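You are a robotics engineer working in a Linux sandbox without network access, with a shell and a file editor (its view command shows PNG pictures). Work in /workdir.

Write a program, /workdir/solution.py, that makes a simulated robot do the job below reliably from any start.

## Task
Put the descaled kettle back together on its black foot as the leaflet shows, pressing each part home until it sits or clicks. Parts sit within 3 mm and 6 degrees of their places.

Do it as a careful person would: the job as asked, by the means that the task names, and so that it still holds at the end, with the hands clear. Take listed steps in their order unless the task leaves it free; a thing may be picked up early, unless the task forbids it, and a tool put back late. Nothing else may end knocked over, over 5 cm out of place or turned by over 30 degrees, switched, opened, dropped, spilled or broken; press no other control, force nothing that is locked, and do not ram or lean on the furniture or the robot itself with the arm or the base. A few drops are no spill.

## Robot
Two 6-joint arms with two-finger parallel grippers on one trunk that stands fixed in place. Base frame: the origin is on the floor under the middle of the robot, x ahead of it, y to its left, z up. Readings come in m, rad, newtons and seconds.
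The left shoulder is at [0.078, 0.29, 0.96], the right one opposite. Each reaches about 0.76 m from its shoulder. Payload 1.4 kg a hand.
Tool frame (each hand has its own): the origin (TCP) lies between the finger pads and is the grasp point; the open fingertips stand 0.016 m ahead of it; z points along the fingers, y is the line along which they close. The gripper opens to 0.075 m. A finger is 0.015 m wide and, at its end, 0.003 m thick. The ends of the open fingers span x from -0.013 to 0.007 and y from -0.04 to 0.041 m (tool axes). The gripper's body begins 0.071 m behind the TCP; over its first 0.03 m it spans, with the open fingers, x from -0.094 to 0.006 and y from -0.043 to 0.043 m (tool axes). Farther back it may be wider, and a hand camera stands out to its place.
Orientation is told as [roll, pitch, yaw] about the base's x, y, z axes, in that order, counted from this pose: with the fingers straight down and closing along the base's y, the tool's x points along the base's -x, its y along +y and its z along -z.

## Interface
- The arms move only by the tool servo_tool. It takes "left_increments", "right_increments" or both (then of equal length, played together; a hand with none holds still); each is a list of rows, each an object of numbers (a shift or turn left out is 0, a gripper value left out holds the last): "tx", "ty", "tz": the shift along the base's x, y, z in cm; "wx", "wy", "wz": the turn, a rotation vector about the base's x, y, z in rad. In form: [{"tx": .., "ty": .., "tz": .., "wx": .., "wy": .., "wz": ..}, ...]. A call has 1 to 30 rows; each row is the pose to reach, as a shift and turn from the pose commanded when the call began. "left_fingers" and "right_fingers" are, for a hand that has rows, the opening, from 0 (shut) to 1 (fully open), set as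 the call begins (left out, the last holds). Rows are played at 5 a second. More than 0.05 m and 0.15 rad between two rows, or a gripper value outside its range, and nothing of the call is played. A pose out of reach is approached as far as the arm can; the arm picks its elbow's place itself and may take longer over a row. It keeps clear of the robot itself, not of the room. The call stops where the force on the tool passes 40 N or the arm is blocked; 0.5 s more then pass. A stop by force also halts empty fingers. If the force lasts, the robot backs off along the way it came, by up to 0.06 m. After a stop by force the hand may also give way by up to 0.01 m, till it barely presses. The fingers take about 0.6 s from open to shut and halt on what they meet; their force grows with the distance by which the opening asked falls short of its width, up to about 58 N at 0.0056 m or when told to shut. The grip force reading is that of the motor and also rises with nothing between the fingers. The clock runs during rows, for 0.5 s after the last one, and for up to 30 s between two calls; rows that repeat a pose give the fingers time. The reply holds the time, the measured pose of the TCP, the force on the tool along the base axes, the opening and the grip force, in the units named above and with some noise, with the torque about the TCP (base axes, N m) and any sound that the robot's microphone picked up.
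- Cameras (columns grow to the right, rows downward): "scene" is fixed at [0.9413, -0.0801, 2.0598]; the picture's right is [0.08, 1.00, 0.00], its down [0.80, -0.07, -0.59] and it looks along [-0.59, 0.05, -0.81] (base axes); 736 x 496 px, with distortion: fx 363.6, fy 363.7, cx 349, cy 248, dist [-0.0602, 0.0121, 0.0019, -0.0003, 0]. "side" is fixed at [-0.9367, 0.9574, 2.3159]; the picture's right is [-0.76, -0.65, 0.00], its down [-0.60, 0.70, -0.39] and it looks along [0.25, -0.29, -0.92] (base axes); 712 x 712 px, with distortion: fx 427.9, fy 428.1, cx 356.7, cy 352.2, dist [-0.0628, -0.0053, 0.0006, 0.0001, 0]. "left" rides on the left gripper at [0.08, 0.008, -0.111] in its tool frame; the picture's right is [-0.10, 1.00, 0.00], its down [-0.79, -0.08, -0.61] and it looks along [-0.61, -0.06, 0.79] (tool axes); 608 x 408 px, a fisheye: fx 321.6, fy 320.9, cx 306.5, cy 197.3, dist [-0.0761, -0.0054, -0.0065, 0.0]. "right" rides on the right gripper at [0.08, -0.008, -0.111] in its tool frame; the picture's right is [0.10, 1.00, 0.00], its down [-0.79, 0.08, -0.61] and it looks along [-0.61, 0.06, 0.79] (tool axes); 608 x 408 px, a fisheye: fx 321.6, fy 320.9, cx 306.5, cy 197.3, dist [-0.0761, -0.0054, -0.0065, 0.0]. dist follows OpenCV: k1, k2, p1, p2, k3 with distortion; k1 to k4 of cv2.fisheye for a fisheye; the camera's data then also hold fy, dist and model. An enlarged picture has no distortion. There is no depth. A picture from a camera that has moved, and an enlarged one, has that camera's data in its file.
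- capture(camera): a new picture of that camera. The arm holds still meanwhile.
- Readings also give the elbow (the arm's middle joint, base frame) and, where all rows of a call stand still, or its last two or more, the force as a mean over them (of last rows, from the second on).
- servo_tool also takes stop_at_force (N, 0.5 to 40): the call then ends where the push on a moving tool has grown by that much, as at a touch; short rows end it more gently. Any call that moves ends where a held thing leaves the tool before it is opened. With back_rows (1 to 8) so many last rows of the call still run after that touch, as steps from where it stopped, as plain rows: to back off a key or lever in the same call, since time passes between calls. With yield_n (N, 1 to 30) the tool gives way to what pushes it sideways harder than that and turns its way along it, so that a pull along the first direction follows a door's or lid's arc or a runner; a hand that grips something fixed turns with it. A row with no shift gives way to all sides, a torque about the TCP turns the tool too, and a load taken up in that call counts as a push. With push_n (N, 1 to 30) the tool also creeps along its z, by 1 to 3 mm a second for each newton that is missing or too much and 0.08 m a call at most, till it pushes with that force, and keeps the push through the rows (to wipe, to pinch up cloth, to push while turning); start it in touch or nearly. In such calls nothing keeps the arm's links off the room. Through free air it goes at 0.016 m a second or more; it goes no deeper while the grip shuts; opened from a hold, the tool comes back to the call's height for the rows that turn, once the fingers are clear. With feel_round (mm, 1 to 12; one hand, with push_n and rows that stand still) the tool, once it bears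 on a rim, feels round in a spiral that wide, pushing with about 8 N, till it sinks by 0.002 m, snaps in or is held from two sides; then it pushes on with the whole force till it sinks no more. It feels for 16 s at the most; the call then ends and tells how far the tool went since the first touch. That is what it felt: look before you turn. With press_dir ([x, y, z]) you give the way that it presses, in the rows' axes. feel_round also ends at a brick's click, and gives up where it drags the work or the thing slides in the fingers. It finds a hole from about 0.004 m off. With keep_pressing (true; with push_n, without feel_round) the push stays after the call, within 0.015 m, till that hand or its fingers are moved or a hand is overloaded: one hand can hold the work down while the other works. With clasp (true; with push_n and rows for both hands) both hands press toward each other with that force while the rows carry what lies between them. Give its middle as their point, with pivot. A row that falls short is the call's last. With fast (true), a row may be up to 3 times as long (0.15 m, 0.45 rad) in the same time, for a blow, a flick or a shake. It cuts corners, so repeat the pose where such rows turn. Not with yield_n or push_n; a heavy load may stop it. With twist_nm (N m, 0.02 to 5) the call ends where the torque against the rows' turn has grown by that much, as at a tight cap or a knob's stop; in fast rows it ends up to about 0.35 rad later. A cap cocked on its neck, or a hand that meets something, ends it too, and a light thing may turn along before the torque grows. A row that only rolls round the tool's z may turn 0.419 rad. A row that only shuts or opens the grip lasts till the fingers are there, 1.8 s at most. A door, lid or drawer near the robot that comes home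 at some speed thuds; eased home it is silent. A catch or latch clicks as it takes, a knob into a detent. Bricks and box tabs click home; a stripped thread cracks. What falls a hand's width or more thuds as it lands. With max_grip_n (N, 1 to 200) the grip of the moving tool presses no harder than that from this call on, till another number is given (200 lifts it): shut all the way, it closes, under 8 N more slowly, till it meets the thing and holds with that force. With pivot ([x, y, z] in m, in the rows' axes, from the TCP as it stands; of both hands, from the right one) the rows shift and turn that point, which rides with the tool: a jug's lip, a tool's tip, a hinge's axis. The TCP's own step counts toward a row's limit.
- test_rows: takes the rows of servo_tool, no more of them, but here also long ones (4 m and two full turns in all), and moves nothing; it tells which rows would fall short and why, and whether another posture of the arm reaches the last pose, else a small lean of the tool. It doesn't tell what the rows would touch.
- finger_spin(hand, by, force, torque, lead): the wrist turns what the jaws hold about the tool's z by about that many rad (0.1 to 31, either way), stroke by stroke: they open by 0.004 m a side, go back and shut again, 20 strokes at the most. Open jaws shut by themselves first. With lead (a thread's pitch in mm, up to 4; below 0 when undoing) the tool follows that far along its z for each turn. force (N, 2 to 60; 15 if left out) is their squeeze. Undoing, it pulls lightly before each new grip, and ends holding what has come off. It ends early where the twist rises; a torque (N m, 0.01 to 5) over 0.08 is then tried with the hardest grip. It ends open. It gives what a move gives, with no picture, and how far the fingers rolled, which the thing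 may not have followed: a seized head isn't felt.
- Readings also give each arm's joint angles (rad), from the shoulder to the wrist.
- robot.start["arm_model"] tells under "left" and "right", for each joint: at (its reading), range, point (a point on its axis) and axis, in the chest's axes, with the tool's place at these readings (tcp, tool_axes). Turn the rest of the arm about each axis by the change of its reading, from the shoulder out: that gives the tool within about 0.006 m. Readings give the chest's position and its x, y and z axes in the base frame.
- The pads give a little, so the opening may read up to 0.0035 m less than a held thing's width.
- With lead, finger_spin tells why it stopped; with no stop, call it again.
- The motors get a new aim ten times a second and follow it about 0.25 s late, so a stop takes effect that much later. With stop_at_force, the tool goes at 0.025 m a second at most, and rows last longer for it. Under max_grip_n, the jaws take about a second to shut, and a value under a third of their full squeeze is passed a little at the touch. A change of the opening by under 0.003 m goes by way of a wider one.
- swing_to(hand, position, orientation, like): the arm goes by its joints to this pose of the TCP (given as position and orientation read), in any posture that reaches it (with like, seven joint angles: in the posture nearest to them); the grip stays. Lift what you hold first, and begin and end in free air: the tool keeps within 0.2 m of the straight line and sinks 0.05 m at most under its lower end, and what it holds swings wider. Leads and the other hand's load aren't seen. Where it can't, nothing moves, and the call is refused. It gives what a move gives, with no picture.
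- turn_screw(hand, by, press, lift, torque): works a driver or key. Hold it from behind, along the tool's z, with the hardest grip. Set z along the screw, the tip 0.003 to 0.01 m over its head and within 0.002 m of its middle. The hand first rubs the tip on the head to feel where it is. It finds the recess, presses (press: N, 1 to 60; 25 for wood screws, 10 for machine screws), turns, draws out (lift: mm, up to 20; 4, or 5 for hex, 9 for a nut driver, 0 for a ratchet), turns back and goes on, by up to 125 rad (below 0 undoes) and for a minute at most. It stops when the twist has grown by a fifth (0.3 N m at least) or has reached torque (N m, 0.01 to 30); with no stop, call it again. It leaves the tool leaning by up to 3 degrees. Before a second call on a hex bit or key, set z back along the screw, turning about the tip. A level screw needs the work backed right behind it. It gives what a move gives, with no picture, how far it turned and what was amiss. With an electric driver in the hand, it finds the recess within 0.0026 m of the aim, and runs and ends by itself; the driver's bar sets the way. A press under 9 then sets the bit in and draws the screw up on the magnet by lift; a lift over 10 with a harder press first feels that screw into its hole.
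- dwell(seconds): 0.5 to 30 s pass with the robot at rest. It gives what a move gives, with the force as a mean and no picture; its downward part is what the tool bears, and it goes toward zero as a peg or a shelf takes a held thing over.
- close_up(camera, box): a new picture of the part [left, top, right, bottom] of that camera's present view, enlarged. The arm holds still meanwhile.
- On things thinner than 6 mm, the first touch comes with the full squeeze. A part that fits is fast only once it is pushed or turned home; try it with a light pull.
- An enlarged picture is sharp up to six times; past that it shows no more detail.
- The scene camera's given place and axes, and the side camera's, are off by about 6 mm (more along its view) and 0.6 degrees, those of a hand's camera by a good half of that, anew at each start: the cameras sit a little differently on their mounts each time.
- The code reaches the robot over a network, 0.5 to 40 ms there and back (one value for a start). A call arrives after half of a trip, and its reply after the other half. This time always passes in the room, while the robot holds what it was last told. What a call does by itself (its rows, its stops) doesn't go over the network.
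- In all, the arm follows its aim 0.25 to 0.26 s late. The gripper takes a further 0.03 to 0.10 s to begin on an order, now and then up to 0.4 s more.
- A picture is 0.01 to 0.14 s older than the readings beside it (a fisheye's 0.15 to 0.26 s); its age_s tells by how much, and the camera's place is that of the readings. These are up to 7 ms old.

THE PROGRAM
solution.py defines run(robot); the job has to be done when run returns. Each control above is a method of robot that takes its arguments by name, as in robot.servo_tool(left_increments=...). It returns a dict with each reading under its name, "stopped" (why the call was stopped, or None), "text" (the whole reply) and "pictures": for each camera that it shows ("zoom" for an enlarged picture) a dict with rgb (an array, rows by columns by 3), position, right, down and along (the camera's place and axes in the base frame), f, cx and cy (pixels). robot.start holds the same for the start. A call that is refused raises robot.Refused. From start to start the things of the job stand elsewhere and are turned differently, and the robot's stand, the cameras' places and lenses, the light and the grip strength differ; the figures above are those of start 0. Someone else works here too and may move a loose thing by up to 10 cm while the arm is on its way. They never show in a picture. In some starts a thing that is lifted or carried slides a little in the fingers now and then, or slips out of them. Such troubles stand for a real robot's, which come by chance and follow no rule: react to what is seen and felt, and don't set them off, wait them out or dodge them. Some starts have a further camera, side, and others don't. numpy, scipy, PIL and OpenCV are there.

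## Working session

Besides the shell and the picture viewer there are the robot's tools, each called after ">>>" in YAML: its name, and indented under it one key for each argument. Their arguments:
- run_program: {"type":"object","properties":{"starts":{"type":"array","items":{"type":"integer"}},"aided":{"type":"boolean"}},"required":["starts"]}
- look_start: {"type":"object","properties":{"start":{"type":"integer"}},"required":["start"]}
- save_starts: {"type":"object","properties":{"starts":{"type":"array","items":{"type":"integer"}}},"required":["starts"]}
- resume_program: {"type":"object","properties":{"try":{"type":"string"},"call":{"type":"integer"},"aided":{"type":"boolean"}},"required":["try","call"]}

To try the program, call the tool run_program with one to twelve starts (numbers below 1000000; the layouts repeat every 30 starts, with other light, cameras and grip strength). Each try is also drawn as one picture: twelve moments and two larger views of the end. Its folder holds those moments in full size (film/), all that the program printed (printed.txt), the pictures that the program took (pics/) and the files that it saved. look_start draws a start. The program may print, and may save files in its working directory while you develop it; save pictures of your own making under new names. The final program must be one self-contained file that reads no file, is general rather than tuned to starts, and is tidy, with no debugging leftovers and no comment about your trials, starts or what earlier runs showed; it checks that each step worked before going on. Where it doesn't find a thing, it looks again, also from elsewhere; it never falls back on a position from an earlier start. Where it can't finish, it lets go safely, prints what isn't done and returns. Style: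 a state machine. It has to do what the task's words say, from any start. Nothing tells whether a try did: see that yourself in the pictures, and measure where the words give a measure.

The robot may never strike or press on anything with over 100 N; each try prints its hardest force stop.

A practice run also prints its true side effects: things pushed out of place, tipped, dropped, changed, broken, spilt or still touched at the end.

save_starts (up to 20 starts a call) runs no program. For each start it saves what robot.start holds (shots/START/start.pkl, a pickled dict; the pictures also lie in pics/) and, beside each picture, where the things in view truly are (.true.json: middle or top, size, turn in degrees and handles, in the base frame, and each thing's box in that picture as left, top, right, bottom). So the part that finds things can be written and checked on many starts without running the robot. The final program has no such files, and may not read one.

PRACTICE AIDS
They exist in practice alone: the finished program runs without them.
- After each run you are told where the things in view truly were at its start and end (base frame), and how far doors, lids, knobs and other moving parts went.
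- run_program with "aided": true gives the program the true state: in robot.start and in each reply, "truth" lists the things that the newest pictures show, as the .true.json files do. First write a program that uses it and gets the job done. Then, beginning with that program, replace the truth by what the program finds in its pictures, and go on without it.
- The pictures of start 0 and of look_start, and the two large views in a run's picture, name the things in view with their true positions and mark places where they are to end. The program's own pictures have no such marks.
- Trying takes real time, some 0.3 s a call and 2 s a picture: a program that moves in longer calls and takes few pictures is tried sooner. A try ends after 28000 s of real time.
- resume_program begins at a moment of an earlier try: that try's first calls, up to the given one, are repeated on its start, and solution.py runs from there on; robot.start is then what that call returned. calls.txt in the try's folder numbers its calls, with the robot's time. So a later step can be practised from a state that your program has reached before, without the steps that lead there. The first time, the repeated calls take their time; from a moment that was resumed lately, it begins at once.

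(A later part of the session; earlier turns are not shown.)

View /tmp/a.png

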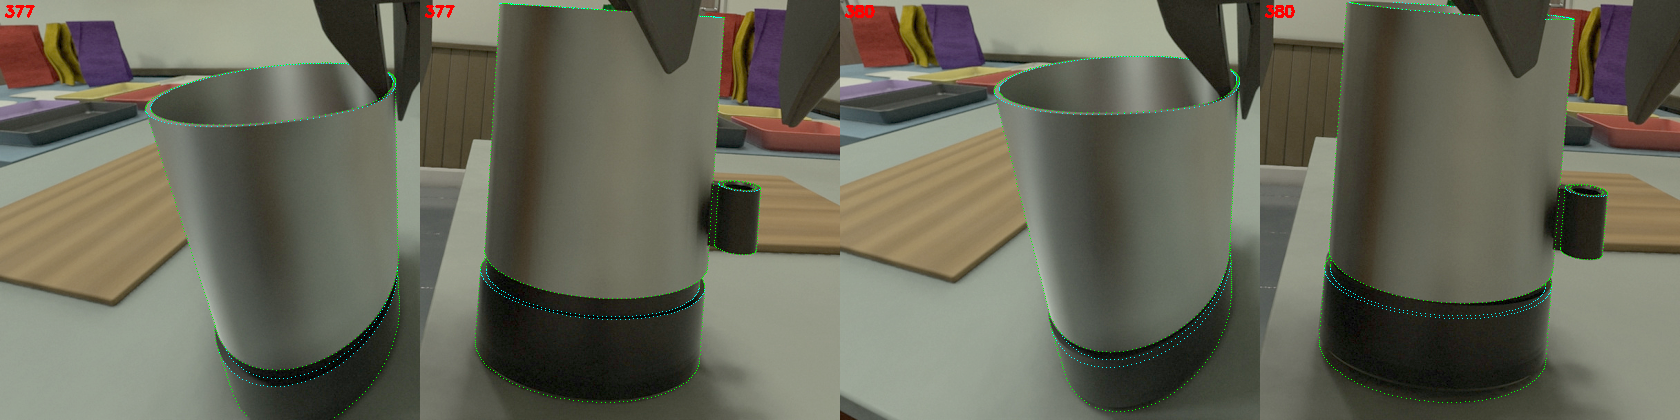

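```bash
cd /workdir && wc -l src/*.py && cat src/m_skills.py
```

```text
   200 src/a_base.py
    54 src/b_camera.py
   225 src/c_shape.py
    51 src/d_paint.py
   281 src/e_fit.py
   300 src/f_parts.py
   290 src/g_arm.py
   290 src/h_bench.py
   224 src/i_survey.py
    92 src/j_room.py
   263 src/k_plan.py
    79 src/l_eyes.py
   327 src/m_skills.py
   123 src/n_seek.py
   186 src/o_job.py
   140 src/y_dev.py
  3125 total


# ------------------------------------------------------------------ skills

def route_to(bench, arm, q, width=None):
    riders = [hand_balls(arm.width if width is None else width)]
    riders += [load_balls(body.shape, inv(arm.tool.T) @ body.T) for body in bench.known if arm.tool in body.line()]
    return Room(bench, arm).route(q, np.vstack(riders))


def travel(bench, arm, q, width=None):
    """Take an arm, with what it holds, to a posture by a free way."""
    corners = route_to(bench, arm, q, width)
    if corners is None:
        raise Setback(f"there is no free way for the {arm.name} arm")
    arm.sweep(corners, width)


def reach(bench, arm, T, width=None):
    travel(bench, arm, arm.within_limits(arm.solve(T)[0]), width)


def park(bench, arm):
    if norm(arm.q - arm.parked) > 0.15:
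        travel(bench, arm, arm.parked)


def take_vantage(bench, worker, tools, part, T):
    """Bring the other hand to where it sees a part well; tells whether it got there."""
    helper = bench.other(worker)
    for q in itertools.islice(vantages(bench, worker, tools, part, T), 4):
        corners = route_to(bench, helper, q, WIDEST)
        if corners:
            helper.sweep(corners, WIDEST)
            return True
    return False


def check_grip(arm):
    if arm.held and arm.width < EMPTY:
        raise Lost(arm.held)


def slide_doubt(part, mm, degrees):
    """Covariance of a held part for a slide along the pads and a turn about the pinch."""
    back = inv(part.local)
    A = np.kron(np.eye(2), back[:3, :3])
    A[:3, 3:] = skew(carry(back, (0, 0, 0.007))) @ back[:3, :3]
    return A @ doubt(np.array([1, 0.3, 1]) * mm, np.array([0.5, 1, 0.5]) * degrees) @ A.T


def slides(part, far):
    """Guesses at how a part may have slid in the fingers."""
    turns = (0, -14, 14, -30, 30) if far else (0,)
    return [(part, turned(part.local, EY * turn * DEG, (0, 0, 0.007)), slide_doubt(part, 4, 8)) for turn in turns]


class Watch:
    """Both hands' view of a part and of the kettle while the part is put in."""

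    def __init__(self, bench, arm, part):
        self.bench, self.arm, self.part = bench, arm, part
        self.arms, self.verdict = [arm], 0.6

    def call_helper(self, tools, T):
        if take_vantage(self.bench, self.arm, tools, self.part, T):
            self.arms = [self.arm, self.bench.other(self.arm)]

    def see(self, unrest=0.3):
        """Measure the part against its seat; the unrest is how far (mm) things may well have moved since last seen."""
        bench, part, foot, hosts = self.bench, self.part, self.bench.foot, self.part.host.line()
        check_grip(self.arm)
        seat = Frame(part.goal, shape=part.shape)
        look = Look(bench, self.arms, np.vstack([around(part, 0.01), around(seat, 0.01), around(part.host, 0.006)]))
        foot.covariance = foot.covariance + doubt((unrest, unrest, 0.02), (0.01, 0.01, unrest))
        before = part.local, part.covariance
        for far in (False, True):
            if self.arm.held:
                part.covariance, guesses = part.covariance + slide_doubt(part, 0.3, 0.6), slides(part, far)
            else:
                part.covariance = part.covariance + doubt(unrest, unrest)
                guesses = [(part, part.local, doubt(5, 8)), (part, inv(part.host.T) @ part.goal_near(part.T), doubt((1, 1, 3), 2))]
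            look.fit([part] + hosts, [part] + hosts, guesses + [(foot, foot.local, doubt((8, 8, 0.3), (0.1, 0.1, 8)))] * far)
            if look.verdict(part) > 0.75 * self.verdict and look.verdict(part.host) > 0.4:
                break
        self.verdict = look.verdict(part)
        if max(look.verdict(host) for host in hosts) < Look.SEEN:
            raise Lost(foot)
        if self.verdict < Look.SEEN:
            part.local, part.covariance = before


class Handling:
    """One part's move by one arm: take it up, then set it down or fit it."""

    GRIP = 35
    # A part that is in its seat may stay this far above it until it is pressed.
    CLICK = 4 * MM

    def __init__(self, bench, part, move):
        self.bench, self.part, self.move, self.arm = bench, part, move, move.arm
        self.hold, self.watch = move.grasp.tool, Watch(bench, move.arm, part)

    def _tool_for(self, T, height=0.0):
        return shifted(T @ inv(self.part.local), EZ * height)

    def _see_around(self):
        """A wide look, which places the hand among the boards and the other parts."""
        bench, part = self.bench, self.part
        look = Look(bench, [self.arm])
        others = [body for body in bench.lying if body is not part and norm(body.middle - part.middle) < 0.2]
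        part.covariance = into(part.T, doubt((2, 2, 0.7), (2, 2, 3)))
        look.fit([part] + others + bench.boards, [part], [(part, part.local, into(part.T, doubt((8, 8, 1), (3, 3, 15))))])
        if look.verdict(part) < Look.SEEN:
            raise Lost(part)

    def _see_lying(self):
        part = self.part
        look = Look(self.bench, [self.arm], around(part, 0.012))
        part.covariance = part.covariance + into(part.T, doubt((0.7, 0.7, 0.1), 1.5))
        look.fit([part], [part])
        if look.verdict(part) < Look.SEEN:
            raise Lost(part)
        return look

    def _see_held(self):
        part = self.part
        check_grip(self.arm)
        look = Look(self.bench, [self.arm], around(part, 0.014))
        for far in (False, True):
            look.fit([part], [part], slides(part, far))
            if look.verdict(part) > 0.45:
                break
        if look.verdict(part) < Look.SEEN:
            raise Lost(part)
        self._check_hold()

    def take(self):
        arm, part, stop = self.arm, self.part, self.move.source
        part.hang(None, stop.part)
        park(self.bench, self.bench.other(arm))
        reach(self.bench, arm, shifted(stop.tool, stop.way_off), stop.opening)
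        self._see_around()
        if part.kind.twin is not None:
            settle_twins(self._see_lying().pictures, part, self.bench.screens)
        shift, turn = gap(stop.tool, part.T @ self.hold)
        if norm(shift) > 7 * MM or norm(turn) > 12 * DEG:
            raise Setback(f"the {part.name} lies otherwise than was thought")
        arm.settle(shifted(part.T @ self.hold, 0.7 * stop.way_off), (1.2, 3, 1.5, 1.5))
        arm.glide(part.T @ self.hold, 6 * MM)
        self._see_lying()
        arm.settle(part.T @ self.hold, (0.9, 0.9, 1.5, 1.5))
        arm.set_fingers(0.0, max_grip_n=self.GRIP)
        arm.set_fingers(None)
        if abs(arm.width + MM - self.move.grasp.width) > 3 * MM:
            part.spurned.append(self.hold)
            self._let_go(stop)
            self._see_around()
            raise Setback(f"the fingers missed the {part.name}")
        part.local = nudged(np.eye(4), offset(arm.tool.T, part.T @ self.hold) * (1, 0, 1, 0, 1, 0)) @ inv(self.hold)
        part.parent, part.covariance, arm.held = arm.tool, slide_doubt(part, 1, 2.5), part
        arm.lag.forget(1)
        arm.glide(shifted(arm.tool.T, EZ * stop.rise), 8 * MM)
        self._see_held()

    def _check_hold(self):
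        """Make sure that the part is still held much as the move was planned."""
        shift, turn = gap(self.hold, inv(self.part.local))
        if norm(shift) > 4 * MM or norm(turn) > 9 * DEG:
            raise Setback(f"the {self.part.name} has slid in the fingers")

    def _let_go(self, stop):
        self.arm.held = None
        self.arm.set_fingers(stop.opening)
        self.arm.glide(shifted(self.arm.tool.T, stop.way_off), 8 * MM)

    def set_down(self):
        arm, part, stop = self.arm, self.part, self.move.target
        reach(self.bench, arm, self._tool_for(stop.part, stop.rise))
        self._see_held()
        arm.settle(self._tool_for(stop.part, 6 * MM), (2, 2, 1, 3))
        arm.bear(self._tool_for(stop.part, -MM), 1, carry(part.local, part.kind.centre))
        part.hang(None, self.bench.rest_of(part.kind, part.T, 42))
        self._let_go(stop)
        self._see_around()

    def _over_seat(self, height):
        return self._tool_for(self.part.goal_near(self.move.target.tool @ self.part.local), height)

    def _see(self, unrest):
        self.watch.see(unrest)
        self._check_hold()

    def bring(self):
        arm, part, stop, kind = self.arm, self.part, self.move.target, self.part.kind
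        reach(self.bench, arm, self._over_seat(kind.approach))
        tools = [self._over_seat(kind.approach - 0.01), arm.tool.T, stop.tool, shifted(stop.tool, stop.way_off)]
        self.watch.call_helper(tools, tools[0] @ part.local)
        self._see(1.5)
        if self.watch.verdict < Look.SEEN:
            raise Lost(part)

    def _line_up(self, aside):
        arm, part = self.arm, self.part
        for _ in range(4):
            arm.settle(shifted(self._over_seat(part.kind.entry + 3.5 * MM), aside), (0.4, 1.3, 0.6, 0.4), part.local[:3, 3])
            self._see(0.3)
            shift, turn = part.miss()
            if norm((shift - aside)[:2]) < 0.6 * MM and norm(turn) < 1.2 * DEG:
                break

    def _lower(self, height, force, aside):
        """Lower the part to a height over its seat, and tell how far it stays above that."""
        self.arm.bear(shifted(self._over_seat(height), aside), force, self.part.local[:3, 3])
        self.watch.see(0.6)
        return self.part.miss()[0][2] - height

    def put_in(self):
        """Lower the part into its seat and let go. Where it lands on the rim, try again a little to each side."""
        arm, part, stop = self.arm, self.part, self.move.target
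        drop = part.kind.approach - stop.rise
        height = drop if drop > 5 * MM else 0.0
        for aside in np.vstack([np.zeros((2, 3)), spokes(np.arange(4) * math.pi / 2) * 1.2 * MM]):
            self._line_up(aside)
            short = self._lower(height, 0 if height else 2, aside)
            if self.CLICK < short < part.kind.entry - height - 2 * MM:
                short = self._lower(height, 8, aside)
            if short < self.CLICK:
                part.hang(part.host)
                self._let_go(stop)
                return
            arm.withdraw(EZ * (part.kind.entry + 4 * MM - height - short))
            self._see(1)
        part.spurned.append(self.hold)
        raise Setback(f"the {part.name} does not go in")


FINGERTIP = np.array([0, 0, 16.5]) * MM
HOVER = 0.022


def fingertip_poses(spot, leans):
    """Tool poses, upright or at some leans (degrees), that put the shut fingertips on a spot."""
    tilts = [np.zeros(3)] + [way * lean * DEG for lean in leans for way in spokes(np.arange(8) * math.pi / 4)]
    turns = [rot(tilt) @ rot(EZ * yaw) @ FINGERS_DOWN for tilt in tilts for yaw in np.arange(0, 360, 15) * DEG]
    return np.array([pose(R, spot - R @ FINGERTIP) for R in turns])


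def poke(bench, spot, worker):
    """The arm, the working one if it can, and the tool pose that best press on a spot."""
    tools = fingertip_poses(spot, (12, 25))
    for arm in (worker, bench.other(worker)):
        joints, margins = arm.solve(shifted(tools, EZ * 6 * MM))
        room = Room(bench, arm, partner=[bench.other(arm).parked])
        costs = 0.4 * np.linalg.norm(joints - arm.q, axis=1) + 12 * (1 + tools[:, 2, 2]) + 2 * np.exp(-margins / 0.15)
        for i in np.argsort(costs):
            if margins[i] > 0.07 and room.clearance(joints[i], hand_balls(0.0)) > 3 * MM:
                return arm, tools[i]
    raise Setback("no fingertip can reach the place to press")


def hover(bench, arm, T):
    """Bring the shut fingers over a place where they are to press."""
    above = shifted(T, EZ * HOVER)
    for _ in range(4):
        if Room(bench, arm).clearance(arm.q, hand_balls(0.0)) < 2 * MM:
            arm.withdraw(EZ * 0.012)
    if route_to(bench, arm, arm.solve(above)[0], 0.0) is None:
        park(bench, bench.other(arm))
    reach(bench, arm, above, 0.0)


def press(bench, worker, part, spot, force):
    """Push down on a spot of a part."""
    arm, T = poke(bench, carry(part.T, spot), worker)
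    if arm.distance(arm.q, arm.solve(shifted(T, EZ * HOVER))[0]) > 8 * MM:
        hover(bench, arm, T)
    arm.settle(shifted(T, EZ * 5 * MM), (1, 2, 3, 3), FINGERTIP)
    arm.bear(shifted(T, -EZ * np.clip(part.miss()[0][2], 0, 0.02)), force, FINGERTIP)
    arm.withdraw(EZ * (T[2, 3] + HOVER - arm.tool.T[2, 3]))


def nudge(bench, part, length=0.035):
    """Shove a part that no grasp can take toward where it lies freer and in easier reach."""
    skin, others = carry(part.T, part.shape.skin), [body for body in bench.lying if body is not part]
    middle = np.r_[carry(part.T, part.kind.centre)[:2], bench.ground(skin).max() + 5 * MM]
    rooms, choices = {}, []
    for arm in bench.arms:
        rooms[arm] = [Room(bench, arm, bodies, [bench.other(arm).parked]) for bodies in (others + [part], others)]
        for way in spokes(np.arange(12) * math.pi / 6):
            moved = skin[::4] + way * length
            if bench.in_zone(moved, 0.01).all() and bench.ground(moved).max() < middle[2]:
                cost = abs(norm((moved.mean(0) - arm.chain.points[0])[:2]) - 0.38) - min(rooms[arm][1].coarse.query(moved)[0].min(), 0.03)
                tools = fingertip_poses(middle + way * (((skin - middle) @ way).min() - 0.01), (20, 35, 50))
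                joints, margins = arm.solve(np.array([shifted(tools, way * step) for step in np.linspace(0, length + 0.01, 4)]))
                choices += [(cost + 0.03 * tools[i, 2, 2], arm, joints[:, i]) for i in np.flatnonzero(margins.min(0) > 0.07)]
    for _, arm, path in sorted(choices, key=lambda choice: choice[0]):
        if all(room.clearance(q, hand_balls(0.0)).min() > 2 * MM for room, q in zip(rooms[arm], (path[:1], path))):
            park(bench, bench.other(arm))
            travel(bench, arm, arm.displaced(path[0], EZ * HOVER), 0.0)
            Look(bench, [arm]).fit(bench.fixtures, [])
            arm.settle(arm.pose_at(path[0]), (2, 1, 3, 3), FINGERTIP)
            arm.bear(arm.pose_at(path[-1]), 0, FINGERTIP, 6 * MM)
            arm.sweep([path[-2], arm.displaced(path[-2], EZ * 0.04)])
            return
    raise Setback(f"the {part.name} can be neither taken nor shoved")


def unload(bench, arm):
    """Put down, by feel, a part that may hang anyhow in the fingers."""
    part, move = arm.held, Planner(bench, arm.held).aside().move
    if move:
        T = move.target.tool
    else:
        spots = np.array(list(itertools.product(np.arange(0.3, 0.5, 0.02), arm.side * np.arange(0.1, 0.5, 0.02), [0.0])))
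        spots = spots[bench.in_zone(spots, part.shape.radius + 0.02)]
        spot = spots[cKDTree(Room(bench, arm).coarse.data[:, :2]).query(spots[:, :2])[0].argmax()]
        T = pose(FINGERS_DOWN, spot + EZ * (bench.ground(spot) + FINGERTIP[2] + 3 * MM))
    hang = np.linalg.norm(carry(part.local, part.shape.skin), axis=1).max()
    lowest, highest = TABLE_TOP + hang + 0.02, TABLE_TOP + hang + 0.19
    for q, height in ((arm.q, highest), (arm.solve(T)[0], highest), (arm.solve(T)[0], lowest)):
        travel(bench, arm, arm.displaced(q, EZ * max(height - arm.pose_at(q)[2, 3], 0.01)))
    arm.touch_down(T)
    part.hang(None)
    arm.held = None
    arm.set_fingers(arm.width + 0.012)
    arm.withdraw(-0.04 * arm.tool.T[:3, 2])
```

```bash
cd /workdir && cat src/o_job.py src/n_seek.py
```

```text
# --------------------------------------------------------------------- job

class State(Enum):
    SURVEY = auto()
    CHOOSE = auto()
    TAKE = auto()
    SET_DOWN = auto()
    PUT_IN = auto()
    PRESS = auto()
    NUDGE = auto()
    RECOVER = auto()
    SEEK = auto()
    INSPECT = auto()
    FINISH = auto()
    END = auto()


class Job:
    """The state machine. Each state is the method of its name, and returns the next one."""

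    # How many setbacks, and how many moves in all, one step of the leaflet may take.
    MOST_SETBACKS, MOST_MOVES = 14, 36
    FORCES = (10, 16, 24)
    # How far from its seat a part may be in height, sideways and in degrees.
    HOME = (2.2 * MM, 2.5 * MM, 5)
    OUTER = "foot jug gauge handle switch cap lens lid knob".split()

    def __init__(self, robot):
        self.robot, self.bench = robot, Bench(robot)
        self.surveyor = Survey(self.bench)
        self.setbacks, self.moves = Counter(), Counter()
        self.handling = self.watch = self.trouble = self.lost = None
        self.final = self.surveyed = self.inspected = False

    def run(self, state=State.SURVEY):
        while state is not State.END:
            try:
                state = getattr(self, state.name.lower())()
            except (Setback, self.robot.Refused) as trouble:
                print(f"Setback: {trouble}.")
                self.trouble = trouble
                self.setbacks[self.bench.due] += 5 if isinstance(trouble, Missing) else 1
                state = State.RECOVER if self.setbacks[self.bench.due] < self.MOST_SETBACKS else State.FINISH

    def survey(self):
        self.surveyor.run()
        self.surveyed = True
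        return State.CHOOSE

    def choose(self):
        bench, due = self.bench, self.bench.due
        if due is None:
            return State.FINISH if self.inspected else State.INSPECT
        self.moves[due] += 1
        if self.moves[due] > self.MOST_MOVES:
            return State.FINISH
        if not (due.known and bench.foot.known):
            return State.SEEK
        if bench.site is None:
            bench.site = choose_site(bench)
        if due.entered and not bench.holder(due):
            self.watch = None
            return State.PRESS
        if not any(arm.held for arm in bench.arms):
            Search(self.surveyor).check_table()
        part, plan = next_move(bench, due)
        if not plan.move and bench.holder(part):
            raise Lost(part)
        if not plan.move:
            return State.NUDGE
        self.handling, self.final = Handling(bench, part, plan.move), plan.final
        return State.TAKE

    def take(self):
        if not self.handling.arm.held:
            self.handling.take()
        return State.PUT_IN if self.final and self.bench.due.host else State.SET_DOWN

    def set_down(self):
        self.handling.set_down()
        if self.final:
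            shift, turn = gap(self.bench.site, self.bench.foot.T)
            self.bench.foot.seated = norm(shift) < 0.01 and norm(turn) < 4 * DEG
        return State.CHOOSE

    def put_in(self):
        self.handling.bring()
        self.handling.put_in()
        self.watch = self.handling.watch
        return State.PRESS

    def _see_entered(self, part):
        self.watch.see(1)
        if self.watch.verdict < Look.SEEN:
            raise Lost(part)
        if not part.entered:
            raise Setback(f"the {part.name} is not in its seat")

    def press(self):
        bench, part = self.bench, self.bench.due
        if not self.watch:
            part.hang(part.host)
            arm, T = poke(bench, carry(part.T, part.kind.spots[0]), bench.arms[1])
            hover(bench, arm, T)
            self.watch = Watch(bench, arm, part)
            self.watch.call_helper([arm.tool.T, T], part.T)
        self._see_entered(part)
        for force in self.FORCES:
            spots = sorted(part.kind.spots, key=lambda spot: -carry(part.T, spot)[2])
            for spot in spots[::max(len(spots) - 1, 1)]:
                press(bench, self.watch.arm, part, spot, force)
            self._see_entered(part)
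            if part.within(1.0 * MM, 2 * MM, 3):
                break
        if not part.within(*self.HOME):
            raise Setback(f"the {part.name} does not go home")
        part.seated = True
        return State.CHOOSE

    def nudge(self):
        self.lost = self.bench.due
        nudge(self.bench, self.lost)
        return State.SEEK

    def recover(self):
        bench = self.bench
        if not self.surveyed:
            return State.SURVEY
        if isinstance(self.trouble, Lost):
            self.lost = self.trouble.part
        if isinstance(self.trouble, Crowded):
            bench.elbow_room += 0.012
        for arm in bench.arms:
            if arm.held:
                arm.set_fingers(0.0)
            if arm.held and arm.width < EMPTY:
                self.lost, arm.held = arm.held, None
                self.lost.hang(None, shifted(self.lost.T, -EZ * bench.lift_of(self.lost.shape, self.lost.T)))
        for arm in bench.arms:
            if not arm.held:
                park(bench, arm)
        return State.SEEK if self.lost else State.CHOOSE

    def seek(self):
        bench, part, place = self.bench, self.lost, None
        for arm in bench.arms:
            if arm.held:
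                unload(bench, arm)
        if part:
            part.hang(None)
            part.known, self.lost, place = False, None, part.middle
        Search(self.surveyor).run(part or (bench.due if bench.foot.known else bench.foot), place)
        return State.CHOOSE

    def inspect(self):
        """Look at the finished kettle from two sides; what does not sit any more is due again."""
        bench = self.bench
        self.inspected = True
        outer = [part for part in bench.parts if part.kind.name in self.OUTER]
        for arm, sights in zip(bench.arms, ("switch", "gauge")):
            park(bench, bench.other(arm))
            part = next(part for part in outer if part.kind.name == sights)
            take_vantage(bench, bench.other(arm), [bench.other(arm).tool.T], part, part.T)
            look = Look(bench, [arm], bench.kettle_at(bench.site))
            for part in outer:
                part.covariance = part.covariance + doubt(1, 1)
            look.fit(outer, outer)
            for part in outer[1:]:
                if colour_score(look.pictures[0], part, bench.screens)[1] > 0.4:
                    part.seated &= look.verdict(part) > Look.SEEN and part.within(*self.HOME)
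        return State.CHOOSE

    def finish(self):
        bench = self.bench
        for arm in sorted(bench.arms * 2, key=lambda arm: bool(arm.held)):
            try:
                if arm.held:
                    unload(bench, arm)
                park(bench, arm)
            except (Setback, self.robot.Refused) as trouble:
                print(f"Setback: {trouble}.")
        left = [part.name for part in bench.parts if not part.seated]
        print(f"Not done: {', '.join(left)}." if left else "The kettle is together.")
        return State.END


# ------------------------------------------------------ looking for lost parts

class Search:
    """Looks for parts that are not where they were: close by, then over the whole table, then from many sides."""

    def __init__(self, survey):
        self.survey, self.bench = survey, survey.bench

    def _scan_from(self, arm, postures):
        """A scan from the first of some postures that the arm can get to."""
        bench = self.bench
        room = Room(bench, arm)
        for q in postures:
            corners = room.clearance(q, ROUGH_HAND, 0.03) > 0.02 and route_to(bench, arm, q, WIDEST)
            if corners:
                arm.sweep(corners)
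                arm.set_fingers(WIDEST)
                look = Look(bench, [arm])
                look.fit(bench.fixtures, [])
                self._try_seat(look)
                return [Scan(bench, still(look.pictures[0], arm.hand))]
        return []

    def _try_seat(self, look):
        """See whether the part that is due has come to sit in its place."""
        part = self.bench.due
        if part and not part.known and part.host in self.bench.known:
            body = Frame(part.goal, None, doubt((1, 1, 4), 3), part.shape)
            look.fit([body], [body])
            if look.verdict(body) > Survey.SURE:
                part.hang(part.host, body.T)
                part.known = True

    def glance(self, place):
        """Scans of a place from two sides, by the hand that is nearer to it."""
        bench, scans = self.bench, []
        place = np.r_[place[:2], TABLE_TOP]
        arm = min(bench.arms, key=lambda arm: norm(place - arm.chain.points[0]) + 0.3 * norm(place - arm.tool.T[:3, 3]))
        park(bench, bench.other(arm))
        poses = []
        for distance, elevation, azimuth in itertools.product((0.27, 0.33, 0.39), (65, 50, 78), np.arange(0, 360, 20) * DEG):
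            eye = place - rot(EZ * azimuth) @ rot(EY * elevation * DEG) @ EX * distance
            poses.append(pose(rot(EZ * azimuth) @ rot(EY * (elevation - 62) * DEG) @ FINGERS_DOWN, eye) @ pose(None, -arm.camera.local[:3, 3]))
        joints, margins = arm.solve(np.array(poses))
        high_enough = np.array(poses)[:, 2, 3] > TABLE_TOP + self.tallest_lost + 0.04
        joints = joints[(margins > 0.1) & high_enough]
        for roll in (-0.8, 0.8):
            scans += self._scan_from(arm, sorted(joints, key=lambda q: abs(q[5] - roll) + 10 * arm.pose_at(q)[2, 3]))
        return scans

    @property
    def tallest_lost(self):
        lost = [part for part in self.bench.parts if part not in self.bench.known]
        return max([part.shape.skin[:, 2].max() + (part.T[2, 3] - TABLE_TOP) * part.seated for part in lost], default=0.0)

    def overview(self):
        """A scan from the fixed camera, which also shows what else has been moved."""
        bench = self.bench
        for arm in bench.arms:
            park(bench, arm)
        picture = self.survey.overview()
        for part in [part for part in bench.known if not part.parent]:
            if colour_score(picture, part, bench.fixtures)[1] > 0.7 and verdict([picture], part, bench.fixtures) < 0.1:
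                part.known = False
        return [Scan(bench, picture)]

    def check_table(self):
        """Make sure that the fixed camera still shows each loose part as it did before, where no arm hides it."""
        bench, picture = self.bench, self.survey.overview(0.5)
        picture.shade = SHADE
        centres, radii = map(np.concatenate, zip(*[arm.balls(arm.q, ROUGH_HAND) for arm in bench.arms]))
        for part in bench.lying:
            apart = np.linalg.norm(np.cross(centres - part.middle, unit(picture.eye - part.middle)), axis=1) - radii
            if not part.seated and apart.min() > part.shape.radius:
                (place, before), now = part.last_sight, verdict([picture], part, bench.fixtures)
                if norm(place - part.middle) > 4 * MM:
                    part.last_sight = part.middle, now
                elif now < 0.5 * before - 0.08:
                    part.last_sight = part.middle, now
                    raise Lost(part)

    def tours(self):
        scans = []
        for arm in self.bench.arms:
            for x, y, z, *angles in Survey.TOUR:
                lowest = max(z, TABLE_TOP + self.tallest_lost + 0.05)
                scans += self._scan_from(arm, [arm.posture(x, y, lowest + more, *angles) for more in (0, 0.04, 0.08)])
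            park(self.bench, arm)
        return scans

    def _find_kettle(self, scans):
        """Look for the foot with all that sits on it."""
        bench, foot, pictures = self.bench, self.bench.foot, [scan.picture for scan in scans]
        group = [part for part in bench.parts if foot in part.line()]
        mark = max(group, key=lambda part: part.shape.radius)
        raised, best = inv(foot.T) @ mark.T, (Survey.LIKELY, foot.local, False)
        for _, T in [found for scan in scans for found in scan.find(mark.kind, [shifted(mark.kind.rests[0], EZ * raised[2, 3])], 4)]:
            T = T @ inv(raised)
            foot.local, foot.covariance = upright(*T[:2, 3], bench.ground(T[:3, 3]), heading(T)), doubt((8, 8, 1), (1, 1, 8))
            fit(pictures, group, bench.fixtures + group, [foot], (8, 5, 3, 2, 1))
            best = max(best, (verdict(pictures, mark, bench.fixtures + group), foot.local, True), key=lambda result: result[0])
        _, foot.local, foot.known = best

    def _gather(self, scans, needed):
        if scans and not self.bench.foot.known and self.bench.foot.seated:
            self._find_kettle(scans)
        if scans and (self.bench.foot.known or not self.bench.foot.seated):
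            self.survey.gather(scans, needed, 4, every_rest=True)

    def run(self, part, place):
        """Look for a part, beginning where it was last thought to be, if anywhere."""
        scans = [] if place is None else self.glance(place)
        self._gather(scans, Survey.SURE)
        if not part.known:
            scans += self.overview()
            self._gather(scans[-1:], Survey.LIKELY)
        if not part.known:
            scans = self.tours() + scans
            self._gather(scans, Survey.LIKELY)
        if not part.known:
            raise Missing(f"the {part.name} is nowhere to be seen")
```

```bash
cd /workdir && cat src/g_arm.py src/l_eyes.py
```

```text
# -------------------------------------------------------------------- arms

def finger_balls():
    """Spheres (x, y, z, radius) that fill one finger; the ones farther back are padded."""
    balls, z = [], 14.5
    while z > -66:
        back, inner, outer = (np.interp(-z, -FINGER[:, 0], FINGER[:, k]) for k in (1, 2, 3))
        radius = (outer - inner) / 2
        back = min(back, -7) if z > -48 else -90
        for x in np.linspace(back + radius, FINGER_FRONT - radius, round((FINGER_FRONT - back) / radius / 1.8)):
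            balls.append((x, outer - radius, z, radius + max(0, -z - 10) * 0.06))
        z -= 1.5 * radius
    return np.array(balls) * MM


FINGER_BALLS = finger_balls()
PALM_BALLS = np.array([(x, y, -77, 19) for x in (-77, -55, -33, -11) for y in (-32, -11, 11, 32)]
                      + [(-44, 0, z, 38) for z in (-105, -135, -165, -200)]
                      + [(80, 0, -114, 25), (55, 0, -105, 14), (35, 0, -100, 14), (10, 0, -95, 16)]) * MM


def hand_balls(width):
    finger = FINGER_BALLS + (0, width / 2, 0, 0)
    return np.vstack([finger, finger * (1, -1, 1, 1), PALM_BALLS])


def eased(length, pace):
    """Shares of a way for each row, at no more than a pace: a soft start and a softer end."""
    count = math.ceil(1.75 * length / pace) + 3
    left = 1 - np.arange(1, count + 1) / count
    return 1 - left ** 3 * (4 - 3 * left)


class Lag:
    """How far each joint stays behind its aim: a steady part, and friction against its last move."""

    FRICTION = np.array([4, 14, 6, 3, 5, 6]) * 1e-3

    def __init__(self):
        self.values = np.column_stack([np.zeros(6), self.FRICTION])
        self.covariance = np.zeros((6, 2, 2))
        self.forget(4)

    def forget(self, amount):
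        self.covariance += amount * np.array([np.diag([0.003, 0.07 * friction]) ** 2 for friction in self.FRICTION])

    def expect(self, way):
        return self.values[:, 0] + way * self.values[:, 1]

    def learn(self, way, lag, noise):
        for joint in np.flatnonzero(way):
            row, P = np.array([1, way[joint]]), self.covariance[joint]
            surprise = lag[joint] - row @ self.values[joint]
            P[0, 0] += max(0, abs(surprise) - 3.5 * noise[joint]) ** 2
            gain = P @ row / (row @ P @ row + noise[joint] ** 2)
            self.values[joint] += gain * surprise
            P -= np.outer(gain, row @ P)


class Arm:
    """One arm: where it truly is, and how to move it despite friction and play.

    Joint angles are the true ones unless they are called read.
    """

    # How far off the arm's base (shift, turn) and its joints' zeros may be.
    DOUBTS = np.r_[np.array([8, 5, 5]) * MM, np.array([0.2, 0.9, 0.1, 0.4, 0.5, 0.6, 2.2, 1.6, 2.2]) * DEG]
    FLEX = np.array([0, 0.045, 0.07, 0.16, 0, 0]) * DEG
    PLAY = 0.16 * DEG
    SLOP = doubt(2, 0.35)
    STIFFNESS = np.array([65, 65, 65, 22, 9, 9.0])
    # Sets of joints with which a small correction can be made, and how unsteady each joint is (m).
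    TEAMS = np.array(list(itertools.product((False, True), repeat=6)))[1:]
    UNSTEADY = np.array([0.4, 0.7, 0.6, 0.35, 0.3, 0.15]) * MM

    def __init__(self, robot, name):
        self.robot, self.name = robot, name
        self.side = 1 if name == "left" else -1
        start = robot.start
        self.chain = Chain(start["arm_model"][name], np.array(start["chest position"]))
        self.errors = np.zeros(len(self.DOUBTS))
        self.aim = self._read_pose(start)
        self.lens, self.white = Lens(start["pictures"][name]), np.full(3, 140)
        self.flange = Frame(np.eye(4))
        self.tool = Frame(np.eye(4), self.flange, self.SLOP)
        self.camera = Frame(inv(self.aim) @ given_pose(start["pictures"][name]), self.tool, doubt(3.5, 0.25))
        self.fingers = [Frame(np.eye(4), self.tool, shape=finger_shape(side)) for side in (1, -1)]
        self.hand = self.fingers + [Frame(np.eye(4), self.tool, shape=palm_shape())]
        self.read_joints = self.chain.solve(self.aim)[0]
        self.trail, self.lag = np.zeros(6), Lag()
        self.held, self.adrift = None, False
        self.note(start)

    def _read_pose(self, reply):
        turn = Rotation.from_euler("xyz", reply[self.name + "_orientation"]).as_matrix()
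        return pose(turn @ FINGERS_DOWN, reply[self.name + "_position"])

    def base(self, errors):
        return shifted(turned(np.eye(4), errors[3:6], self.chain.points[0]), errors[:3])

    def give(self, q, trail):
        """How far flex and play take each joint beyond its reading."""
        torques = self.chain.sag_torques(q)
        load = np.tanh(torques / 0.1)
        return self.FLEX * torques + self.PLAY * (load + (1 - np.abs(load)) * trail)

    def pose_with(self, joints, errors):
        """The tool's pose for joint angles that lack only the errors of their zeros."""
        return self.base(errors) @ self.chain.forward(joints + errors[6:])[0]

    def pose_at(self, q):
        return self.pose_with(q - self.errors[6:], self.errors)

    def solve(self, T):
        q, margin = self.chain.solve(inv(self.base(self.errors)) @ T, self.errors[6:])
        return q + self.errors[6:], margin

    def within_limits(self, q):
        return np.clip(q, *(self.chain.limits + self.errors[6:, None] + (0.03, -0.03)).T)

    def displaced(self, q, shift):
        """Joint angles with the tool shifted, and turned no more than its reach demands."""
        T = shifted(self.pose_at(q), shift)
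        across = np.cross(unit((T[:3, 3] - self.chain.points[0]) * (1, 1, 0)), EZ)
        pitches = np.array([0, 5, -5, 10, -10, 15, 20, -20, 25, 30, 40, 50, 60, 75]) * DEG
        choices, margins = self.solve(np.array([turned(T, across * pitch) for pitch in pitches]))
        return self.within_limits(choices[np.minimum(margins, 0.06).argmax()]) if norm(shift) else q

    def distance(self, start, end):
        """How long a move by the joints is at its fastest stretch, with turns counted as lengths."""
        poses = self.pose_at(np.linspace(start, end, 9))
        turns = rotvec(poses[1:, :3, :3] @ np.swapaxes(poses[:-1, :3, :3], 1, 2))
        return 8 * np.linalg.norm([np.diff(poses[:, :3, 3], axis=0), 0.33 * turns], axis=2).max()

    def note(self, reply):
        """Take in the readings of a reply; the tool's pose is read more finely than the joints are."""
        joints = self.chain.solve(self._read_pose(reply))[0]
        step = joints - self.read_joints
        self.trail = np.clip(self.trail - step / self.PLAY, -1, 1)
        self.reply, self.read_joints = reply, joints
        self.q = joints + self.errors[6:] + self.give(joints, self.trail)
        self.flange.local = self.pose_at(self.q)
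        kept = math.exp(-norm(step) / 2)
        self.tool.local = blend(np.eye(4), self.tool.local, kept)
        self.tool.covariance = 0.92 * kept ** 2 * (self.tool.covariance - self.SLOP) + self.SLOP
        self.width = reply[self.name + "_gripper_width"]
        self.force = np.array(reply[self.name + "_contact_force"])
        for finger, side in zip(self.fingers, (1, -1)):
            finger.local = upright(y=side * self.width / 2)

    def balls(self, q, extra):
        """Centres and radii of spheres about the arm's links and of extra ones that ride with the tool."""
        T, points, _ = self.chain.forward(q)
        base = self.base(self.errors)
        shares = np.array([(0, 2, 1, 0, 0, 0), (0, 1, 2, 0, 0, 0), (0, 0, 3, 0, 0, 0), (0, 0, 2.25, 0.75, 0, 0),
                           (0, 0, 1.5, 1.5, 0, 0), (0, 0, 0.75, 2.25, 0, 0), (0, 0, 0, 3, 0, 0), (0, 0, 0, 0, 0, 3)]) / 3
        centres = np.concatenate([carry_each(base @ T, extra[:, :3]), carry(base, shares @ points)], -2)
        return centres, np.r_[extra[:, 3], 0.06, 0.06, 0.06, 0.07, 0.065, 0.06, 0.05, 0.075]

    def _play(self, aims, width=None, **options):
        """Send commanded poses as rows."""
        if width is not None:
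            options[self.name + "_fingers"] = float(np.clip(width / WIDEST, 0, 1))
        for first in range(0, len(aims), 30):
            steps = [gap(self.aim, aim) for aim in aims[first:first + 30]]
            rows = [dict(zip(("tx", "ty", "tz", "wx", "wy", "wz"), np.r_[shift * 100, turn].round(5).tolist())) for shift, turn in steps]
            reply = self.robot.servo_tool(**{self.name + "_increments": rows}, **options)
            self.note(reply)
            self.aim = aims[first + len(rows) - 1]
            if reply["stopped"] or "out of reach" in reply["text"]:
                self.aim, self.adrift = self._read_pose(reply), True
            if reply["stopped"]:
                raise Setback(f"the {self.name} arm was stopped: {reply['stopped']}")
            if "meet the other arm" in reply["text"]:
                raise Crowded(f"the {self.name} arm is hindered by the other")

    def lead(self, q, force, point):
        """How far beyond their places the joints must aim to bring a force to bear at a point of the tool."""
        T, points, axes = self.chain.forward(q)
        return np.cross(axes, carry(T, point) - points) @ force / self.STIFFNESS

    def follow(self, path, width=None, leads=None):
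        """Go through joint angles, aiming ahead by their lag. Further leads mean that the hand is in touch."""
        aims, way, trail, first = [], np.zeros(6), self.trail, self.read_joints
        for before, q, lead in zip([self.q, *path], path, np.broadcast_to(0.0 if leads is None else leads, np.shape(path))):
            way = np.clip(way + (q - before) / 8e-4, -1, 1)
            trail = np.where(np.abs(way) > 0.6, -np.sign(way), trail)
            read = q - self.errors[6:] - self.give(q - self.errors[6:], trail) + self.lag.expect(way)
            if self.held:
                lead = lead + self.lead(q, EZ * self.held.kind.weight, carry(self.held.local, self.held.kind.centre))
            aims.append(self.chain.forward(read + lead)[0])
        shift, turn = gap(self.aim, aims[0])
        count = math.ceil(max(norm(shift) / 0.045, norm(turn) / 0.14))
        self._play([blend(self.aim, aims[0], k / count) for k in range(1, count)] + aims + aims[-1:], width)
        moved = self.read_joints - first
        self.lag.forget(0.02 + min(norm(moved), 1))
        if leads is None and not self.adrift:
            noise = np.hypot(0.002, 0.9 * MM * np.linalg.norm(np.linalg.pinv(self.chain.jacobian(self.q, np.zeros(3)))[:, :3], axis=1))
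            self.lag.learn(np.where(np.abs(way) > 0.9, way, np.sign(moved) * (np.abs(moved) > 2 * noise)), read - self.read_joints, noise)
        else:
            self.tool.covariance = self.SLOP

    def line_to(self, T, pace):
        """Joint angles that take the tool along a straight line."""
        start, end = self.flange.T, T @ inv(self.tool.local)
        shift, turn = gap(start, end)
        path, margins = self.solve(np.array([blend(start, end, share) for share in eased(max(norm(shift), 0.2 * norm(turn)), pace)]))
        if margins[-1] < -0.15:
            raise Setback(f"the {self.name} arm cannot reach that far")
        return self.within_limits(path)

    def glide(self, T, pace=0.01, width=None):
        self.follow(self.line_to(T, pace), width)

    def bear(self, T, force, point, pace=3 * MM):
        """Go to a pose in touch with something, pushing down at a point of the tool as the way ends."""
        path = self.line_to(T, pace)
        self.follow(path, leads=np.outer(np.linspace(0, 1, len(path)), self.lead(path[-1], -EZ * force, point)))

    def touch_down(self, T):
        """Sink toward a pose in short steps, until the hand stays behind."""
        height = self.tool.T[2, 3] - T[2, 3]
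        for rest in np.linspace(height, 0, 2 + int(height / 0.006))[1:]:
            self.follow(self.line_to(shifted(T, EZ * rest), 0.01)[-1:], leads=0.0)
            if self.tool.T[2, 3] - T[2, 3] > rest + 4 * MM:
                break

    def withdraw(self, shift):
        """Move out of touch."""
        self.follow(self.line_to(shifted(self.tool.T, shift), 6 * MM), leads=0.0)

    def settle(self, T, slack, point=(0, 0, 0)):
        """Correct, with as few joints as will do, until a point of the tool is within a slack of where a
        pose would have it: sideways and in height (mm), and in tilt and heading (degrees)."""
        slack = np.take(slack, [0, 0, 1, 2, 2, 3]) * np.repeat([MM, DEG], 3)
        for attempt in range(8):
            miss = np.r_[carry(T, point) - carry(self.tool.T, point), gap(self.tool.T, T)[1]] / slack
            if max(norm(miss[:2]), *np.abs(miss[2:])) < 1 + 0.06 * attempt:
                break
            if norm((miss * slack)[:3]) > 5 * MM or norm((miss * slack)[3:]) > 3 * DEG:
                self.glide(T, 6 * MM)
                continue
            J = self.chain.jacobian(self.q, point) / slack[:, None]
            steps = [np.linalg.lstsq(np.vstack([J * team, 60 * np.eye(6)]), np.r_[miss, np.zeros(6)])[0] for team in self.TEAMS]
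            costs = [norm(miss - J @ step) ** 2 + norm(self.UNSTEADY[team] / 1.5 / slack[0]) ** 2 for step, team in zip(steps, self.TEAMS)]
            self.follow(self.q + np.outer(eased(MM, 1), steps[np.argmin(costs)]))

    def sweep(self, corners, width=None):
        """Move by the joints through some postures, easing in and out of each."""
        pace = 0.036 if self.held else 0.044
        self.follow(np.vstack([start + np.outer(eased(self.distance(start, end), pace), end - start)
                               for start, end in zip([self.q, *corners], corners)]), width)
        if self.adrift:
            self.anchor()

    def anchor(self):
        """Make sure of the commanded pose, from which rows count, after a row has fallen short."""
        reading = {key: self.reply[f"{self.name}_{key}"] for key in ("position", "orientation")}
        aim = self._read_pose(self.reply)
        try:
            self.note(self.robot.swing_to(hand=self.name, like=self.reply[self.name + "_joint angles"], **reading))
        except self.robot.Refused:
            return
        self.aim, self.adrift = aim, False

    def set_fingers(self, width, **options):
        self._play([self.aim] * 2, width, **options)

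    def picture(self, points=None):
        """A new picture from the hand: the whole view, or enlarged about some points."""
        if points is None:
            return Picture(self.robot.capture(camera=self.name)["pictures"][self.name], self.camera, self.white)
        pixels = np.clip(self.lens.pixels(carry(inv(self.camera.T), points)), 0, self.lens.size - 1)
        half = np.clip(np.ptp(pixels, axis=0).max() / 2, 50, self.lens.size[1] / 2 - 2)
        middle = np.clip((pixels.min(0) + pixels.max(0)) / 2, half, self.lens.size - 1 - half)
        box = [int(value) for value in (*(middle - half), *(middle + half))]
        return Picture(self.robot.close_up(camera=self.name, box=box)["pictures"]["zoom"], self.camera, self.white)

    def posture(self, x, y, z, yaw=0, pitch=0, lean=0):
        """Joint angles for a tool pose told for the left arm, mirrored for the right (angles in degrees)."""
        place = np.array([x, self.side * y, z])
        out = unit((place - self.chain.points[0]) * (1, 1, 0))
        turn = rot(np.cross(out, EZ) * pitch * DEG) @ rot(out * self.side * lean * DEG) @ rot(EZ * self.side * yaw * DEG)
        return self.within_limits(self.solve(pose(turn @ FINGERS_DOWN, place))[0])

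    @property
    def parked(self):
        return self.posture(0.2, 0.36, 1.08, 23, 40)


# ------------------------------------------------------------- close looks

CUBE = np.vstack([np.eye(3), -np.eye(3)])


def around(body, margin):
    """Points that frame a body with a margin."""
    skin = body.shape.skin[body.shape.skin_rank < 80 / len(body.shape.skin)]
    return (carry(body.T, skin)[:, None] + CUBE * margin).reshape(-1, 3)


class Look:
    """Pictures from one or both hands, enlarged about some points, and the poses that they put right."""

    NEAR = (3.5, 2.2, 1.4, 0.9, 0.6)
    WIDE = (11, 8, 5.5) + NEAR
    SEEN = 0.28

    def __init__(self, bench, arms, points=None):
        self.bench, self.tools = bench, [arm.tool for arm in arms]
        self.pictures = [arm.picture(points) for arm in arms]
        for picture in self.pictures:
            picture.shade = SHADE

    def verdict(self, body):
        return verdict(self.pictures, body, self.bench.screens)

    def fit(self, bodies, free, guesses=()):
        """Fit some frames and the hands' own slop, as they stand and then by each guess at what has changed.

        A guess is a frame with another pose and covariance; it has to do clearly better to be believed.
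        The frames keep what has been learnt of them.
        """
        frames, screens = free + self.tools, self.bench.screens
        before, best = [(frame.local, frame.covariance) for frame in frames], (-1.0, None, None)
        for guess, reaches in [(None, self.NEAR), (None, self.WIDE)] + [(guess, self.WIDE[1:]) for guess in guesses]:
            for frame, state in zip(frames, before):
                frame.local, frame.covariance = guess[1:] if guess and guess[0] is frame else state
            matches, covariance = fit(self.pictures, bodies, screens, frames, reaches)
            worth = (score(matches) + score(matches, bodies[0])) / 2 - 0.04 * (reaches != self.NEAR)
            best = max(best, (worth, [frame.local for frame in frames], covariance), key=lambda result: result[0])
        for i, frame in enumerate(frames):
            frame.local, frame.covariance = best[1][i], best[2][6 * i:6 * i + 6, 6 * i:6 * i + 6]


def share_seen(body, eye, screens):
    points = carry(body.T, body.shape.skin[body.shape.skin_from(carry(inv(body.T), eye), 150)])
    hidden = [screen.shape.hides(carry(inv(screen.T), eye), carry(inv(screen.T), points)) for screen in screens
              if screen is not body and norm(screen.middle - body.middle) < 0.2 + screen.shape.radius]
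    return 1 - np.any(hidden, axis=0).mean() if len(points) else 0.0


def vantages(bench, worker, tools, part, T):
    """Postures in which the other hand sees a part at a pose from another side than the working hand, best first.

    The working hand will be at the first of some tool poses then, and needs room for the others.
    """
    helper, there = bench.other(worker), Frame(T, shape=part.shape)
    screens = [Frame(tools[0] @ piece.local, shape=piece.shape) for piece in worker.hand] + [there]
    screens += [body for body in bench.lying if body is not part] + [bench.stand]
    focus = (there.middle + T[:3, 3]) / 2
    sight = unit(focus - (tools[0] @ worker.camera.local)[:3, 3])
    settings = list(itertools.product((0.22, 0.27, 0.32, 0.38), np.array([0, -45, 45, -90, 90]) * DEG))
    choices = []
    for azimuth, (elevation, liking) in itertools.product(np.arange(0, 360, 20) * DEG, ((12, 0.7), (27, 1), (42, 1), (57, 0.9))):
        way = rot(EZ * azimuth) @ rot(EY * elevation * DEG) @ EX
        level = rot(EZ * azimuth) @ rot(EY * (elevation - 66) * DEG) @ FINGERS_DOWN
        poses = [pose(rot(way * roll) @ level, focus - way * distance) @ pose(None, -helper.camera.local[:3, 3]) for distance, roll in settings]
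        joints, margins = helper.solve(np.array(poses))
        if margins.max() > 0.1:
            worth = liking * norm(np.cross(way, sight)) * np.prod([0.1 + share_seen(body, focus - 0.27 * way, screens) for body in (there, part.host)])
            choices += [(worth * (1 - 0.1 * abs(roll)) / math.sqrt(distance), q)
                        for (distance, roll), q, margin in zip(settings, joints, margins) if margin > 0.1]
    room = Room(bench, helper, bench.known, worker.solve(np.array(tools))[0])
    for _, q in sorted(choices, key=lambda choice: -choice[0]):
        if room.clearance(q, ROUGH_HAND, 0.03) > 0.02:
            yield q
```

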